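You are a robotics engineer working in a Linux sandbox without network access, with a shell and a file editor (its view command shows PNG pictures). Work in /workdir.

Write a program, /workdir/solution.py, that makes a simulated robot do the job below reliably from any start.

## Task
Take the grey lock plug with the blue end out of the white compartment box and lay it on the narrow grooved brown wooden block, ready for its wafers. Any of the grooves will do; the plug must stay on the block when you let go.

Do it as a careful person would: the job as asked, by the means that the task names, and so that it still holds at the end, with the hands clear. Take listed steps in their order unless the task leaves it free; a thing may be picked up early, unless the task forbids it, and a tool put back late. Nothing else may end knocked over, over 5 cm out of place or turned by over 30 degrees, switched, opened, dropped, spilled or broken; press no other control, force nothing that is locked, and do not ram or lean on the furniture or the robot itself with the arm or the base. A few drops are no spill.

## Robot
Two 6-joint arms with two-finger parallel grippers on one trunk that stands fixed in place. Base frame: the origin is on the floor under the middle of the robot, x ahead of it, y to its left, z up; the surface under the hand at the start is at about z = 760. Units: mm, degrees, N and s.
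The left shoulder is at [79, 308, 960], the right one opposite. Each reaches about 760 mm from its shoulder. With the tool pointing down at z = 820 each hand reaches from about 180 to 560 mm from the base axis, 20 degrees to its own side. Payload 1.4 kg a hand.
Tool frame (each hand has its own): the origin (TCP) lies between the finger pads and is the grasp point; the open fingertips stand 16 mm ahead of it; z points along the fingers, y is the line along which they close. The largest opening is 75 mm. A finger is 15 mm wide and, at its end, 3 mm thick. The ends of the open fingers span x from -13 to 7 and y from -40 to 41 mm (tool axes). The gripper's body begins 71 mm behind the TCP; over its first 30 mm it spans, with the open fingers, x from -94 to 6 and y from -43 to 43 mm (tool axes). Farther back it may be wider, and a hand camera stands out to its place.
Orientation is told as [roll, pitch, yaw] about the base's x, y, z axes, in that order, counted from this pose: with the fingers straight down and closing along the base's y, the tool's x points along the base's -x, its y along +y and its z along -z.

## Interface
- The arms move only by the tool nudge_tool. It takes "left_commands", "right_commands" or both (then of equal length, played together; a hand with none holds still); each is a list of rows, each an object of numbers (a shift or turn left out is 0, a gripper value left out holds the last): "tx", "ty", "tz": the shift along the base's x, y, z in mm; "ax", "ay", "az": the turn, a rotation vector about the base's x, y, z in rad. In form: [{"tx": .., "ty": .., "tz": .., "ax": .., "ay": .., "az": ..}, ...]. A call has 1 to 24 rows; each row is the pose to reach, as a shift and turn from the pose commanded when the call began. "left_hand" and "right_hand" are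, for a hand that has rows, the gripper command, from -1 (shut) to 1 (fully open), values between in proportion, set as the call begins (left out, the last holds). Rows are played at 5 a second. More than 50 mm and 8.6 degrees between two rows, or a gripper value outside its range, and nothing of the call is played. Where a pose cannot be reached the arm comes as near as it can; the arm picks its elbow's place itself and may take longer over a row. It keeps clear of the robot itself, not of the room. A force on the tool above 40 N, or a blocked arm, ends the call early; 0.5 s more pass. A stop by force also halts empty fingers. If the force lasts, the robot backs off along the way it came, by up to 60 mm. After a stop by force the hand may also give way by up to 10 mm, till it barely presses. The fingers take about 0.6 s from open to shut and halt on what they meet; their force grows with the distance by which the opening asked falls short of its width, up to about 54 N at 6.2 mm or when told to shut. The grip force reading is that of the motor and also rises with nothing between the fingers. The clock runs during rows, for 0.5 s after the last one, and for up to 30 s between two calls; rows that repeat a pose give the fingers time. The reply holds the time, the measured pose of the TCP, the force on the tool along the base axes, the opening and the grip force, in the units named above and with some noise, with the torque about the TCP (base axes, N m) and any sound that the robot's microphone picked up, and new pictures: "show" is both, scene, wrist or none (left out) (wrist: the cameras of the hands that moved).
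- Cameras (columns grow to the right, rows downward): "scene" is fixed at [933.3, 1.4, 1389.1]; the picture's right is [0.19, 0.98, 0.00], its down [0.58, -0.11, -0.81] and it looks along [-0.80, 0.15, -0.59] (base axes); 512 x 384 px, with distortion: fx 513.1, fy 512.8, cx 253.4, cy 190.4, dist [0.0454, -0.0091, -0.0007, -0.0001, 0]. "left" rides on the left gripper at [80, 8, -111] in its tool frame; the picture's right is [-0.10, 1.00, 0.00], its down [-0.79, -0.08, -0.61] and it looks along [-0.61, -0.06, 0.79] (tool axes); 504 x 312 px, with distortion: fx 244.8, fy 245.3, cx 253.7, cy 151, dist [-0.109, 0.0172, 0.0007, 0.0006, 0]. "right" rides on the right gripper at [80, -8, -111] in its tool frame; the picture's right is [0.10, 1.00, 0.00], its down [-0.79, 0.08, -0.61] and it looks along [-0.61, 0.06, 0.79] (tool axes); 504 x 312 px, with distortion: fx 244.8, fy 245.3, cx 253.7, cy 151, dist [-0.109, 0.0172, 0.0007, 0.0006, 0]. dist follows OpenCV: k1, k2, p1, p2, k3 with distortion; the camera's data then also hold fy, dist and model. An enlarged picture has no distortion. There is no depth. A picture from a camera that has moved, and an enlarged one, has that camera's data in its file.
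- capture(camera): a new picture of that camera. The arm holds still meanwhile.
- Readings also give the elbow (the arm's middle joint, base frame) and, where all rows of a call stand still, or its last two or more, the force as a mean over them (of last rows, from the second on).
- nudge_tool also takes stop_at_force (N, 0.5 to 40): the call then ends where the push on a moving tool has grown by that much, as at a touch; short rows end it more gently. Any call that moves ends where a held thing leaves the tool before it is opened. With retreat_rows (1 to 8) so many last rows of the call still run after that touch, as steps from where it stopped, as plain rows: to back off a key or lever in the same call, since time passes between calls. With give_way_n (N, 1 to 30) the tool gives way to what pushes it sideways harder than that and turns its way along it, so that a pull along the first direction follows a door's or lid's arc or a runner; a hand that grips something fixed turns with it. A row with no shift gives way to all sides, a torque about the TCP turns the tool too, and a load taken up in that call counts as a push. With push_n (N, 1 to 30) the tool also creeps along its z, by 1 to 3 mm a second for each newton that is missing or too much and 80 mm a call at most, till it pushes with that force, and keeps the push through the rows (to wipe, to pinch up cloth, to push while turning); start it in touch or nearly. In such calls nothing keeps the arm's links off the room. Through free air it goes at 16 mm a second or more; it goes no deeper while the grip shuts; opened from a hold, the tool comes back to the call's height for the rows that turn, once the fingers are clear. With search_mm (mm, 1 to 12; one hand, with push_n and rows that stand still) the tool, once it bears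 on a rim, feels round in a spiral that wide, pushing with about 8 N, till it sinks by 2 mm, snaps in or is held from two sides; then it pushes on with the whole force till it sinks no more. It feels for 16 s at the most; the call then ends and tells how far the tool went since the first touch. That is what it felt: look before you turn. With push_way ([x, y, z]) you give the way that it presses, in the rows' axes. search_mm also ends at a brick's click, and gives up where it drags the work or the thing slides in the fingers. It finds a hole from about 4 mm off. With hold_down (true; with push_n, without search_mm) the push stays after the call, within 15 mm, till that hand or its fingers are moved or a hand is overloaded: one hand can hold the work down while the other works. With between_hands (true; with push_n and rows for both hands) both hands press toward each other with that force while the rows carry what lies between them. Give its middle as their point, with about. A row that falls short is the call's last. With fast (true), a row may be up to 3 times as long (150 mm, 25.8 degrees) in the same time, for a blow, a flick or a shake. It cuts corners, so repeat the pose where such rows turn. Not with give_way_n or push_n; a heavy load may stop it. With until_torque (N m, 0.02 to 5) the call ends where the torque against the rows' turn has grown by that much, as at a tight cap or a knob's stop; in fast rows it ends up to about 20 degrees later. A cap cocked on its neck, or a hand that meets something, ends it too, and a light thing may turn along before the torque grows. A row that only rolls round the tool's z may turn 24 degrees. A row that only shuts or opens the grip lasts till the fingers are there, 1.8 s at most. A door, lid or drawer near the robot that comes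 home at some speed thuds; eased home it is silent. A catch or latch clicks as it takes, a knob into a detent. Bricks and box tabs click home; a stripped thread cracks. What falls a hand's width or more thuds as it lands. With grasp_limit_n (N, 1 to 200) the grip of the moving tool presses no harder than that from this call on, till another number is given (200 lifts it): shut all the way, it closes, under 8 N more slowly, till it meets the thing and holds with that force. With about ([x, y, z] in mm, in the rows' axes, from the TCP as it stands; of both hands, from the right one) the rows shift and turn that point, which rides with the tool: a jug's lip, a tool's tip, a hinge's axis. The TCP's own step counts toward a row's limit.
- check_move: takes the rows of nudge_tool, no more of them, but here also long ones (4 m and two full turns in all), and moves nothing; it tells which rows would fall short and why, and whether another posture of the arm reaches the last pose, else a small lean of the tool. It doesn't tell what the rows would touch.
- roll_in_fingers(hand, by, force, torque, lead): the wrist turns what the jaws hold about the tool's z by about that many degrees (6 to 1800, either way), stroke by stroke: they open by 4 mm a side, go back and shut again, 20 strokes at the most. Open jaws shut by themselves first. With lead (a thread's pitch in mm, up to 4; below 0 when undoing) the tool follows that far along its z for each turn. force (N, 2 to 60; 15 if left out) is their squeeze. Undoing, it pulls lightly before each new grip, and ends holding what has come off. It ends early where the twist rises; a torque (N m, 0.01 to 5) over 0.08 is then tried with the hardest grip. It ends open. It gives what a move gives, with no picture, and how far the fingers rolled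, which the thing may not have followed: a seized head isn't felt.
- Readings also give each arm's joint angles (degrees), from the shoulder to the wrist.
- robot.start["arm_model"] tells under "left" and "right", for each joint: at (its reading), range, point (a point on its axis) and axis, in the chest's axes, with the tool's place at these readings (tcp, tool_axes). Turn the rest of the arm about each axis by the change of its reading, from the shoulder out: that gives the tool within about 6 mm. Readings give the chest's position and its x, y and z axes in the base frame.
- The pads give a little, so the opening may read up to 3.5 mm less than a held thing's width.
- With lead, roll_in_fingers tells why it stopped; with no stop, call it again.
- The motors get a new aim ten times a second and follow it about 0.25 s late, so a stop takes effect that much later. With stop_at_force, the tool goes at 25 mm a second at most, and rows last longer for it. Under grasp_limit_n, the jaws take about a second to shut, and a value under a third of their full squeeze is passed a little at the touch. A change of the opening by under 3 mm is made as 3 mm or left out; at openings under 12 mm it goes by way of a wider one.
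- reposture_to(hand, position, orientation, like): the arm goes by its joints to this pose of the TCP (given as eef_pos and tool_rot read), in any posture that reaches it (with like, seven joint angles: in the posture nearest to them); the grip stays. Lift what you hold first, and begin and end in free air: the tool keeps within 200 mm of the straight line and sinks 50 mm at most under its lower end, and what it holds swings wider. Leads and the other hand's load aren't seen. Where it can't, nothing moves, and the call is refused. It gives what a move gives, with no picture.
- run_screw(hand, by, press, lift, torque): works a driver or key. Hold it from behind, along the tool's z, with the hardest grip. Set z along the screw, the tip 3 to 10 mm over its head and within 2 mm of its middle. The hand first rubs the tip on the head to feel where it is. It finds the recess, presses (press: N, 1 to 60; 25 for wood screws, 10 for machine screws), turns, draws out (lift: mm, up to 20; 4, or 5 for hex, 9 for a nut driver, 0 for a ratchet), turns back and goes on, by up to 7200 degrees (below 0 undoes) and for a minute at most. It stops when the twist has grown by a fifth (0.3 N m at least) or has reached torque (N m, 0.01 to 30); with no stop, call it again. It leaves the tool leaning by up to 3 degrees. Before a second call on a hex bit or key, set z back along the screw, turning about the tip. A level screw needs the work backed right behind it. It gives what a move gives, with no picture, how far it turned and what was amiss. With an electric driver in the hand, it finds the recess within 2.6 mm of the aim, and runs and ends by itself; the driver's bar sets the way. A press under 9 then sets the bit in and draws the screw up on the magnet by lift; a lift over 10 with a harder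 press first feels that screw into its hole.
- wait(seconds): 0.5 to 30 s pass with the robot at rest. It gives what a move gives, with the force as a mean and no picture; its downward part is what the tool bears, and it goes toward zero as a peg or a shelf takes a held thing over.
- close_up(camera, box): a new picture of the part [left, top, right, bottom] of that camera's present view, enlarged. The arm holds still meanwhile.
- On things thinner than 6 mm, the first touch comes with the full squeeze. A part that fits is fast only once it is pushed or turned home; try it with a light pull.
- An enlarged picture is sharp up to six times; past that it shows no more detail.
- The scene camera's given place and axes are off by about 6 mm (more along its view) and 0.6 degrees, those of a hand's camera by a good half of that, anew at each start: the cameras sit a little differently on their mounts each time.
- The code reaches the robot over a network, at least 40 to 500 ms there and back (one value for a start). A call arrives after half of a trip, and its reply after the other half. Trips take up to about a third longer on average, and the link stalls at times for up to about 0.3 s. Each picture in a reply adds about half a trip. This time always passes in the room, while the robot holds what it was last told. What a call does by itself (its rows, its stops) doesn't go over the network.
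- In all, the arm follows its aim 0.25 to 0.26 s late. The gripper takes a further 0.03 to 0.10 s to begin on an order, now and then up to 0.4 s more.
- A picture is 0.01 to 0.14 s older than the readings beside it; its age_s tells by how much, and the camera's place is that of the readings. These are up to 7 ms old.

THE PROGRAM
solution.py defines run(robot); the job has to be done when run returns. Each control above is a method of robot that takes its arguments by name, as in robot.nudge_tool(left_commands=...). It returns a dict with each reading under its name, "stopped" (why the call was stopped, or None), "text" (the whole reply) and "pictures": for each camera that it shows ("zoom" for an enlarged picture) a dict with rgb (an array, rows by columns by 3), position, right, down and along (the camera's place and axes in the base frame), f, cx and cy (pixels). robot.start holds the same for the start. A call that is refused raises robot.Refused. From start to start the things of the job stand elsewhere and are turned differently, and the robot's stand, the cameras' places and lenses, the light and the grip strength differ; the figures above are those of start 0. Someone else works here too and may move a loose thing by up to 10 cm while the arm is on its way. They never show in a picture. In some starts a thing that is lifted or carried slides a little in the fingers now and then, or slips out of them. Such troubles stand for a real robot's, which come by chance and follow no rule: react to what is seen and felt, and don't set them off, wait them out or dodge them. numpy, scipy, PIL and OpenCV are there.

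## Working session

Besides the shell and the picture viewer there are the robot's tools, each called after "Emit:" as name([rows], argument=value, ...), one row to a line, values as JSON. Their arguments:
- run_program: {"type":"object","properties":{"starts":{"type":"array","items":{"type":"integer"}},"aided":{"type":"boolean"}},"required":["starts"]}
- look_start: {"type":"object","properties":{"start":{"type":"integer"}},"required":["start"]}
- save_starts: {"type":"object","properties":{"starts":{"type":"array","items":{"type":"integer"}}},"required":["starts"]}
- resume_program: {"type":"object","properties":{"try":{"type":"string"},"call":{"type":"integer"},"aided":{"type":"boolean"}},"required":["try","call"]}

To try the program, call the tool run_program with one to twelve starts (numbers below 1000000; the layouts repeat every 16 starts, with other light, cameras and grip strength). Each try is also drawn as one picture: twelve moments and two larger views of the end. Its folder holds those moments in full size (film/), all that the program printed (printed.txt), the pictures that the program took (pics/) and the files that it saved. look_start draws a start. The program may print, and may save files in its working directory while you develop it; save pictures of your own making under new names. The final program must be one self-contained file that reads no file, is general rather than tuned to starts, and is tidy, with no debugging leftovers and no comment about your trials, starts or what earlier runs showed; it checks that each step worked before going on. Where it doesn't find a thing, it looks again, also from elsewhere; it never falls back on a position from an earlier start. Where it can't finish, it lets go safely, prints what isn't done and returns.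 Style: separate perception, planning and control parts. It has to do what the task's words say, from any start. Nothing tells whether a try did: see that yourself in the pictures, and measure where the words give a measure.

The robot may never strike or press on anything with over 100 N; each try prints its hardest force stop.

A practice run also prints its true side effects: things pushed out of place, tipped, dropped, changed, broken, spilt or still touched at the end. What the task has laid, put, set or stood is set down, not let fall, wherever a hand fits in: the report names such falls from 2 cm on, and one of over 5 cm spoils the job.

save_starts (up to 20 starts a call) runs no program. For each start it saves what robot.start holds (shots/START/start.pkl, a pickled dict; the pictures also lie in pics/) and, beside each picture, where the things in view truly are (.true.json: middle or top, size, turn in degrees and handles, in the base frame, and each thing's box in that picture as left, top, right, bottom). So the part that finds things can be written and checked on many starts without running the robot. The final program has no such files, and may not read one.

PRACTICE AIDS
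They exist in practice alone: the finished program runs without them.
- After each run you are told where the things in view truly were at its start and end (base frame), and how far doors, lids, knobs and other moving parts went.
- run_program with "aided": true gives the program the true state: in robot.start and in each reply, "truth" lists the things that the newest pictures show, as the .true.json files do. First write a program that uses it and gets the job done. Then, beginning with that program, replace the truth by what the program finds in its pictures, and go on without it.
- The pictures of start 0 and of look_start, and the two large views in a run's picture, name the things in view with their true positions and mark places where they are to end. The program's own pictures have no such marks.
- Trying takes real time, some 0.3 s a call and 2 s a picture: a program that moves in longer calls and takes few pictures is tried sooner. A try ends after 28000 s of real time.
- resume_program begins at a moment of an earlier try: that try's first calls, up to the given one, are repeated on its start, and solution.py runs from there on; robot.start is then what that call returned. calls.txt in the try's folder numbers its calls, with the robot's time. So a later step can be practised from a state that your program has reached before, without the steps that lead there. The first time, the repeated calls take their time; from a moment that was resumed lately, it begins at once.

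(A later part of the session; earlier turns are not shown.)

Emit:
run_program(starts=[520012,630013,740014,850015])

```text
start 520012: the program ran to its end; ended at 67 s after 54 calls; force stops 0; side effects: none; picture: runs/032_start520012/film.png
truly, at the start (base frame, mm): lock plug middle [415.0, 12.0, 770.0], turned -135.0 degrees; grooved block middle [217.0, -59.0, 769.0], turned -47.0 degrees; key pair middle [314.0, -228.0, 785.0], turned 156.0 degrees; key ring middle [348.0, -239.0, 781.0], turned to 17.8 degrees (shut -150.0, open 150.0); second key middle [372.0, -241.0, 779.0], turned to 1.8 degrees (shut -150.0, open 150.0); second key middle [327.0, -265.0, 784.0], turned to 19.4 degrees (shut -150.0, open 150.0); second key middle [317.0, -283.0, 794.0], turned to 47.5 degrees (shut -150.0, open 150.0); second key middle [357.0, -222.0, 769.0], turned to 24.1 degrees (shut -150.0, open 150.0); key ring middle [341.0, -282.0, 788.0], turned to -6.8 degrees (shut -150.0, open 150.0); key ring middle [342.0, -192.0, 764.0], turned to -39.6 degrees (shut -150.0, open 150.0); key pair middle [278.0, -183.0, 779.0], turned 83.0 degrees; key pair middle [326.0, -161.0, 764.0], turned 131.0 degrees; key pair middle [349.0, -257.0, 777.0], turned 67.0 degrees; second key middle [349.0, -214.0, 763.0], turned to 32.5 degrees (shut -150.0, open 150.0); second key middle [288.0, -188.0, 769.0], turned to 51.1 degrees (shut -150.0, open 150.0); second key middle [390.0, -254.0, 775.0], turned to 39.9 degrees (shut -150.0, open 150.0)
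truly, at the end (base frame, mm): lock plug middle [239.0, -38.0, 778.0], turned -49.0 degrees; grooved block middle [217.0, -58.0, 769.0], turned -47.0 degrees; key middle [234.0, -98.0, 763.0], turned 65.0 degrees; high-window wafer middle [325.0, 17.0, 763.0], turned 36.0 degrees; high-window wafer middle [317.0, 33.0, 763.0], turned -29.0 degrees; high-window wafer middle [327.0, 21.0, 762.0], turned 71.0 degrees; high-window wafer middle [312.0, 42.0, 761.0], turned -141.0 degrees; high-window wafer middle [322.0, 34.0, 762.0], turned 4.0 degrees; high-window wafer middle [328.0, 27.0, 761.0], turned -4.0 degrees; high-window wafer middle [320.0, 39.0, 763.0], turned -85.0 degrees; high-window wafer middle [336.0, 22.0, 762.0], turned 83.0 degrees; high-window wafer middle [329.0, 34.0, 763.0], turned -9.0 degrees; high-window wafer middle [336.0, 29.0, 765.0], turned 43.0 degrees; high-window wafer middle [331.0, 39.0, 763.0], turned 20.0 degrees; key middle [171.0, -141.0, 763.0], turned 15.0 degrees; high-window wafer middle [346.0, 20.0, 762.0], turned 60.0 degrees
truly, parts that move: key ring turns from -150 (shut) to 150 (open) degrees: 17.8 at the start, 17.8 to 17.8 on the way, 17.8 at the end; second key turns from -150 (shut) to 150 (open) degrees: 1.8 at the start, 1.8 to 1.8 on the way, 1.8 at the end; second key turns from -150 (shut) to 150 (open) degrees: 19.4 at the start, 19.4 to 19.4 on the way, 19.4 at the end; second key turns from -150 (shut) to 150 (open) degrees: 47.5 at the start, 47.5 to 47.5 on the way, 47.5 at the end; second key turns from -150 (shut) to 150 (open) degrees: 24.1 at the start, 24.1 to 24.1 on the way, 24.1 at the end; key ring turns from -150 (shut) to 150 (open) degrees: -6.8 at the start, -6.8 to -6.8 on the way, -6.8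 at the end; key ring turns from -150 (shut) to 150 (open) degrees: -39.6 at the start, -39.6 to -39.6 on the way, -39.6 at the end; second key turns from -150 (shut) to 150 (open) degrees: 32.5 at the start, 32.5 to 32.5 on the way, 32.5 at the end

start 630013: the program ran to its end; ended at 80 s after 55 calls; force stops 0; side effects: none; picture: runs/032_start630013/film.png
truly, at the start (base frame, mm): lock plug middle [450.0, 48.0, 770.0], turned -135.0 degrees; grooved block middle [305.0, 23.0, 770.0], turned -177.0 degrees; high-window wafer middle [358.0, 96.0, 761.0], turned 22.0 degrees; high-window wafer middle [381.0, 95.0, 762.0], turned 0.0 degrees; key pair middle [313.0, -147.0, 779.0], turned 83.0 degrees; high-window wafer middle [356.0, 87.0, 761.0], turned -142.0 degrees; high-window wafer middle [385.0, 89.0, 763.0], turned 16.0 degrees; high-window wafer middle [366.0, 82.0, 761.0], turned 180.0 degrees; high-window wafer middle [380.0, 82.0, 763.0], turned 0.0 degrees; high-window wafer middle [347.0, 78.0, 761.0], turned -141.0 degrees; high-window wafer middle [356.0, 75.0, 763.0], turned -85.0 degrees; high-window wafer middle [366.0, 74.0, 763.0], turned 20.0 degrees; second key middle [323.0, -153.0, 769.0], turned to 51.1 degrees (shut -150.0, open 150.0); key ring middle [302.0, -155.0, 769.0], turned to -28.9 degrees (shut -150.0, open 150.0); key ring middle [301.0, -179.0, 774.0], turned to -40.8 degrees (shut -150.0, open 150.0); key pair middle [266.0, -156.0, 769.0], turned -168.0 degrees
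truly, at the end (base frame, mm): lock plug middle [304.0, 21.0, 779.0], turned 2.0 degrees; grooved block middle [305.0, 22.0, 770.0], turned -178.0 degrees; high-window wafer middle [361.0, 52.0, 763.0], turned 36.0 degrees; high-window wafer middle [352.0, 69.0, 763.0], turned -29.0 degrees; high-window wafer middle [363.0, 56.0, 762.0], turned 71.0 degrees; high-window wafer middle [358.0, 69.0, 762.0], turned 4.0 degrees; high-window wafer middle [363.0, 62.0, 761.0], turned -4.0 degrees; high-window wafer middle [356.0, 75.0, 763.0], turned -85.0 degrees; high-window wafer middle [347.0, 78.0, 761.0], turned -141.0 degrees; high-window wafer middle [364.0, 69.0, 763.0], turned -9.0 degrees; high-window wafer middle [371.0, 58.0, 762.0], turned 83.0 degrees; high-window wafer middle [371.0, 64.0, 765.0], turned 43.0 degrees; high-window wafer middle [366.0, 74.0, 763.0], turned 20.0 degrees; high-window wafer middle [382.0, 56.0, 762.0], turned 60.0 degrees; high-window wafer middle [376.0, 65.0, 762.0], turned -107.0 degrees; high-window wafer middle [356.0, 87.0, 761.0], turned -142.0 degrees
truly, parts that move: second key turns from -150 (shut) to 150 (open) degrees: 51.1 at the start, 51.1 to 51.1 on the way, 51.1 at the end; key ring turns from -150 (shut) to 150 (open) degrees: -28.9 at the start, -28.9 to -28.9 on the way, -28.9 at the end; key ring turns from -150 (shut) to 150 (open) degrees: -40.8 at the start, -40.8 to -40.8 on the way, -40.8 at the end; second key turns from -150 (shut) to 150 (open) degrees: 51.1 at the start, 51.1 to 51.1 on the way, 51.1 at the end; second key turns from -150 (shut) to 150 (open) degrees: 9 at the start, 9 to 9 on the way, 9 at the end; key ring turns from -150 (shut) to 150 (open) degrees: 17.8 at the start, 17.8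 to 17.8 on the way, 17.8 at the end; second key turns from -150 (shut) to 150 (open) degrees: 47.5 at the start, 47.5 to 47.5 on the way, 47.5 at the end; second key turns from -150 (shut) to 150 (open) degrees: 19.4 at the start, 19.4 to 19.4 on the way, 19.4 at the end

start 740014: the program ran to its end; ended at 72 s after 64 calls; force stops 0; side effects: none; picture: runs/032_start740014/film.png
truly, at the start (base frame, mm): lock plug middle [450.0, -23.0, 770.0], turned -135.0 degrees; grooved block middle [202.0, -106.0, 771.0], turned -32.0 degrees; second key middle [352.0, -319.0, 794.0], turned to 47.5 degrees (shut -150.0, open 150.0); key ring middle [335.0, -332.0, 793.0], turned to -21.3 degrees (shut -150.0, open 150.0); key pair middle [313.0, -218.0, 779.0], turned 83.0 degrees; key pair middle [349.0, -263.0, 785.0], turned 156.0 degrees; key ring middle [301.0, -250.0, 774.0], turned to -40.8 degrees (shut -150.0, open 150.0); key pair middle [305.0, -350.0, 790.0], turned -142.0 degrees; second key middle [362.0, -300.0, 784.0], turned to 19.4 degrees (shut -150.0, open 150.0); key pair middle [364.0, -322.0, 789.0], turned 24.0 degrees; second key middle [285.0, -267.0, 771.0], turned to 9.0 degrees (shut -150.0, open 150.0); second key middle [334.0, -295.0, 775.0], turned to -29.4 degrees (shut -150.0, open 150.0); second key middle [300.0, -289.0, 771.0], turned to 0.5 degrees (shut -150.0, open 150.0); key ring middle [302.0, -226.0, 769.0], turned to -28.9 degrees (shut -150.0, open 150.0); key ring middle [377.0, -318.0, 788.0], turned to -6.8 degrees (shut -150.0, open 150.0); second key middle [310.0, -340.0, 783.0], turned to -48.9 degrees (shut -150.0, open 150.0)
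truly, at the end (base frame, mm): lock plug middle [218.0, -80.0, 780.0], turned -33.0 degrees; grooved block middle [203.0, -106.0, 771.0], turned -33.0 degrees; key middle [269.0, -133.0, 763.0], turned 65.0 degrees; key middle [206.0, -176.0, 763.0], turned 15.0 degrees; key pair middle [266.0, -227.0, 769.0], turned -168.0 degrees; high-window wafer middle [361.0, -18.0, 763.0], turned 36.0 degrees; high-window wafer middle [356.0, 4.0, 763.0], turned -85.0 degrees; key ring middle [302.0, -226.0, 769.0], turned to -28.9 degrees (shut -150.0, open 150.0); key pair middle [313.0, -218.0, 779.0], turned 83.0 degrees; high-window wafer middle [356.0, 16.0, 761.0], turned -142.0 degrees; key middle [273.0, -236.0, 763.0], turned 166.0 degrees; second key middle [323.0, -223.0, 769.0], turned to 51.1 degrees (shut -150.0, open 150.0); key middle [333.0, -228.0, 763.0], turned -38.0 degrees; high-window wafer middle [382.0, -15.0, 762.0], turned 60.0 degrees; high-window wafer middle [358.0, 25.0, 761.0], turned 22.0 degrees; key middle [170.0, -240.0, 763.0], turned 50.0 degrees
truly, parts that move: second key turns from -150 (shut) to 150 (open) degrees: 47.5 at the start, 47.5 to 47.5 on the way, 47.5 at the end; key ring turns from -150 (shut) to 150 (open) degrees: -21.3 at the start, -21.3 to -21.3 on the way, -21.3 at the end; key ring turns from -150 (shut) to 150 (open) degrees: -40.8 at the start, -40.8 to -40.8 on the way, -40.8 at the end; second key turns from -150 (shut) to 150 (open) degrees: 19.4 at the start, 19.4 to 19.4 on the way, 19.4 at the end; second key turns from -150 (shut) to 150 (open) degrees: 9 at the start, 9 to 9 on the way, 9 at the end; second key turns from -150 (shut) to 150 (open) degrees: -29.4 at the start, -29.4 to -29.4 on the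 way, -29.4 at the end; second key turns from -150 (shut) to 150 (open) degrees: 0.5 at the start, 0.5 to 0.5 on the way, 0.5 at the end; key ring turns from -150 (shut) to 150 (open) degrees: -28.9 at the start, -28.9 to -28.9 on the way, -28.9 at the end

start 850015: the program ran to its end; ended at 53 s after 49 calls; force stops 0; side effects: none; picture: runs/032_start850015/film.png
truly, at the start (base frame, mm): lock plug middle [450.0, -23.0, 770.0], turned -135.0 degrees; grooved block middle [402.0, -159.0, 769.0], turned -125.0 degrees; key pair middle [313.0, -218.0, 779.0], turned 83.0 degrees; key pair middle [349.0, -263.0, 785.0], turned 156.0 degrees; second key middle [323.0, -223.0, 769.0], turned to 51.1 degrees (shut -150.0, open 150.0); key ring middle [301.0, -250.0, 774.0], turned to -40.8 degrees (shut -150.0, open 150.0); key ring middle [302.0, -226.0, 769.0], turned to -28.9 degrees (shut -150.0, open 150.0); key ring middle [384.0, -274.0, 781.0], turned to 17.8 degrees (shut -150.0, open 150.0); second key middle [352.0, -319.0, 794.0], turned to 47.5 degrees (shut -150.0, open 150.0); key pair middle [266.0, -227.0, 769.0], turned -168.0 degrees; key middle [333.0, -228.0, 763.0], turned -38.0 degrees; second key middle [362.0, -300.0, 784.0], turned to 19.4 degrees (shut -150.0, open 150.0); key pair middle [361.0, -197.0, 764.0], turned 131.0 degrees; key ring middle [378.0, -227.0, 764.0], turned to -39.6 degrees (shut -150.0, open 150.0); second key middle [285.0, -267.0, 771.0], turned to 9.0 degrees (shut -150.0, open 150.0); second key middle [334.0, -295.0, 775.0], turned to -29.4 degrees (shut -150.0, open 150.0)
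truly, at the end (base frame, mm): lock plug middle [403.0, -160.0, 778.0], turned -127.0 degrees; grooved block middle [403.0, -159.0, 769.0], turned -125.0 degrees; key pair middle [361.0, -197.0, 764.0], turned 131.0 degrees; key ring middle [378.0, -227.0, 764.0], turned to -39.6 degrees (shut -150.0, open 150.0); second key middle [393.0, -257.0, 769.0], turned to 24.1 degrees (shut -150.0, open 150.0); second key middle [384.0, -249.0, 763.0], turned to 32.5 degrees (shut -150.0, open 150.0); second key middle [323.0, -223.0, 769.0], turned to 51.1 degrees (shut -150.0, open 150.0); key pair middle [349.0, -263.0, 785.0], turned 156.0 degrees; key ring middle [384.0, -274.0, 781.0], turned to 17.8 degrees (shut -150.0, open 150.0); key pair middle [313.0, -218.0, 779.0], turned 83.0 degrees; second key middle [407.0, -276.0, 779.0], turned to 1.8 degrees (shut -150.0, open 150.0); key middle [333.0, -228.0, 763.0], turned -38.0 degrees; key ring middle [302.0, -226.0, 769.0], turned to -28.9 degrees (shut -150.0, open 150.0); key ring middle [403.0, -278.0, 769.0], turned to -35.6 degrees (shut -150.0, open 150.0); second key middle [425.0, -289.0, 775.0], turned to 39.9 degrees (shut -150.0, open 150.0); key ring middle [301.0, -250.0, 774.0], turned to -40.8 degrees (shut -150.0, open 150.0)
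truly, parts that move: second key turns from -150 (shut) to 150 (open) degrees: 51.1 at the start, 51.1 to 51.1 on the way, 51.1 at the end; key ring turns from -150 (shut) to 150 (open) degrees: -40.8 at the start, -40.8 to -40.8 on the way, -40.8 at the end; key ring turns from -150 (shut) to 150 (open) degrees: -28.9 at the start, -28.9 to -28.9 on the way, -28.9 at the end; key ring turns from -150 (shut) to 150 (open) degrees: 17.8 at the start, 17.8 to 17.8 on the way, 17.8 at the end; second key turns from -150 (shut) to 150 (open) degrees: 47.5 at the start, 47.5 to 47.5 on the way, 47.5 at the end; second key turns from -150 (shut) to 150 (open) degrees: 19.4 at the start, 19.4 to 19.4 on the way, 19.4 at the end; key ring turns from -150 (shut) to 150 (open) degrees: -39.6 at the start, -39.6 to -39.6 on the way, -39.6 at the end; second key turns from -150 (shut) to 150 (open) degrees: 9 at the start, 9 to 9 on the way, 9 at the end
```

```bash
cd /workdir && cat runs/03[12]_*/printed.txt | wc -c; for d in runs/03[12]_*; do cmp -s $d/solution.py solution.py || echo differs $d; done; ls runs/032_start740014/pics | tail -4; python - <<'E'
import glob,cv2,numpy as np
ims=[]
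for d in sorted(glob.glob('/workdir/runs/03[12]_*')):
    f=sorted(p for p in glob.glob(d+'/pics/*.png'))[-1]
    im=cv2.resize(cv2.imread(f),(400,248),interpolation=cv2.INTER_AREA)
    im=(255*(im/255)**0.8).astype(np.uint8)
    cv2.putText(im,d.split('start')[1],(4,18),0,0.6,(0,255,255),2); ims.append(im)
cv2.imwrite('/tmp/ends.png',np.vstack([np.hstack(ims[i:i+4]) for i in range(0,16,4)]))
E
for s in 740014 520012; do cut -c1-110 runs/032_start$s/calls.txt | awk '{printf "%s ", $0 ~ /close_up/ ? "z" : $0 ~ /check_move/ ? "c" : $0 ~ /capture/ ? "p" : "m"}'; echo; done
```

```text
0
072_zoom.json
072_zoom.png
073_zoom.json
073_zoom.png
p z z p z m z c m z m z m z c m z c m z m m m m m m m m m z c m z z m z c z z c c c c c m z z c m z z m z m m m z z m m z z m m 
p z z p z m z c m z m z m z c m z c m z m m m m m m m m m z c m z z m z c m z z m z m m m m z z m m z z m m 
```

View /tmp/ends.png

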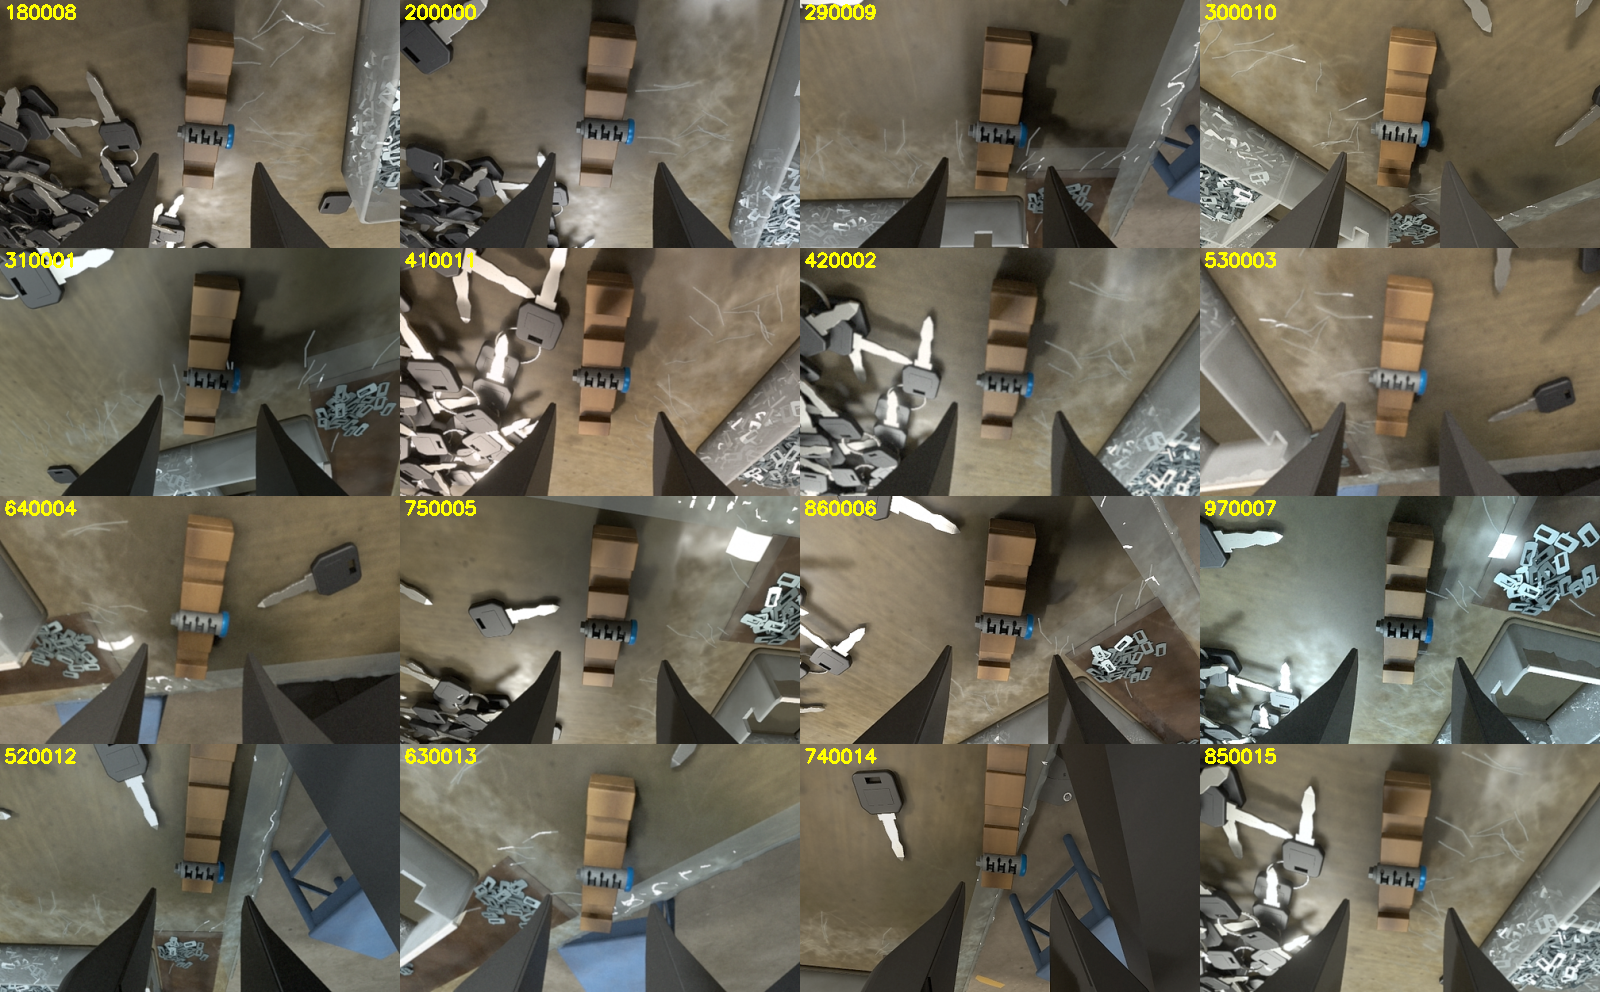

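View /workdir/runs/032_start740014/film.png

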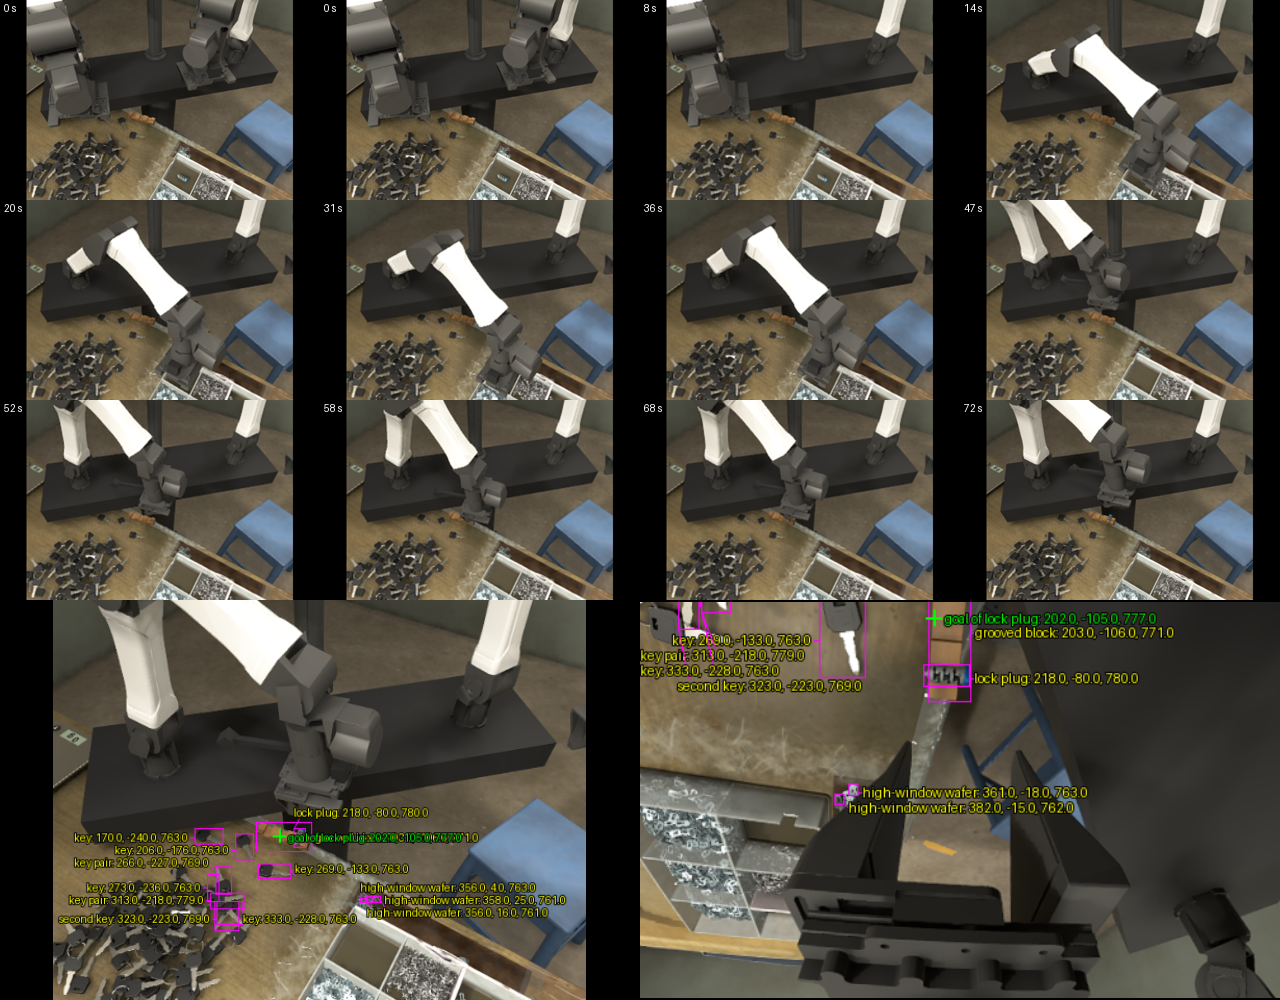

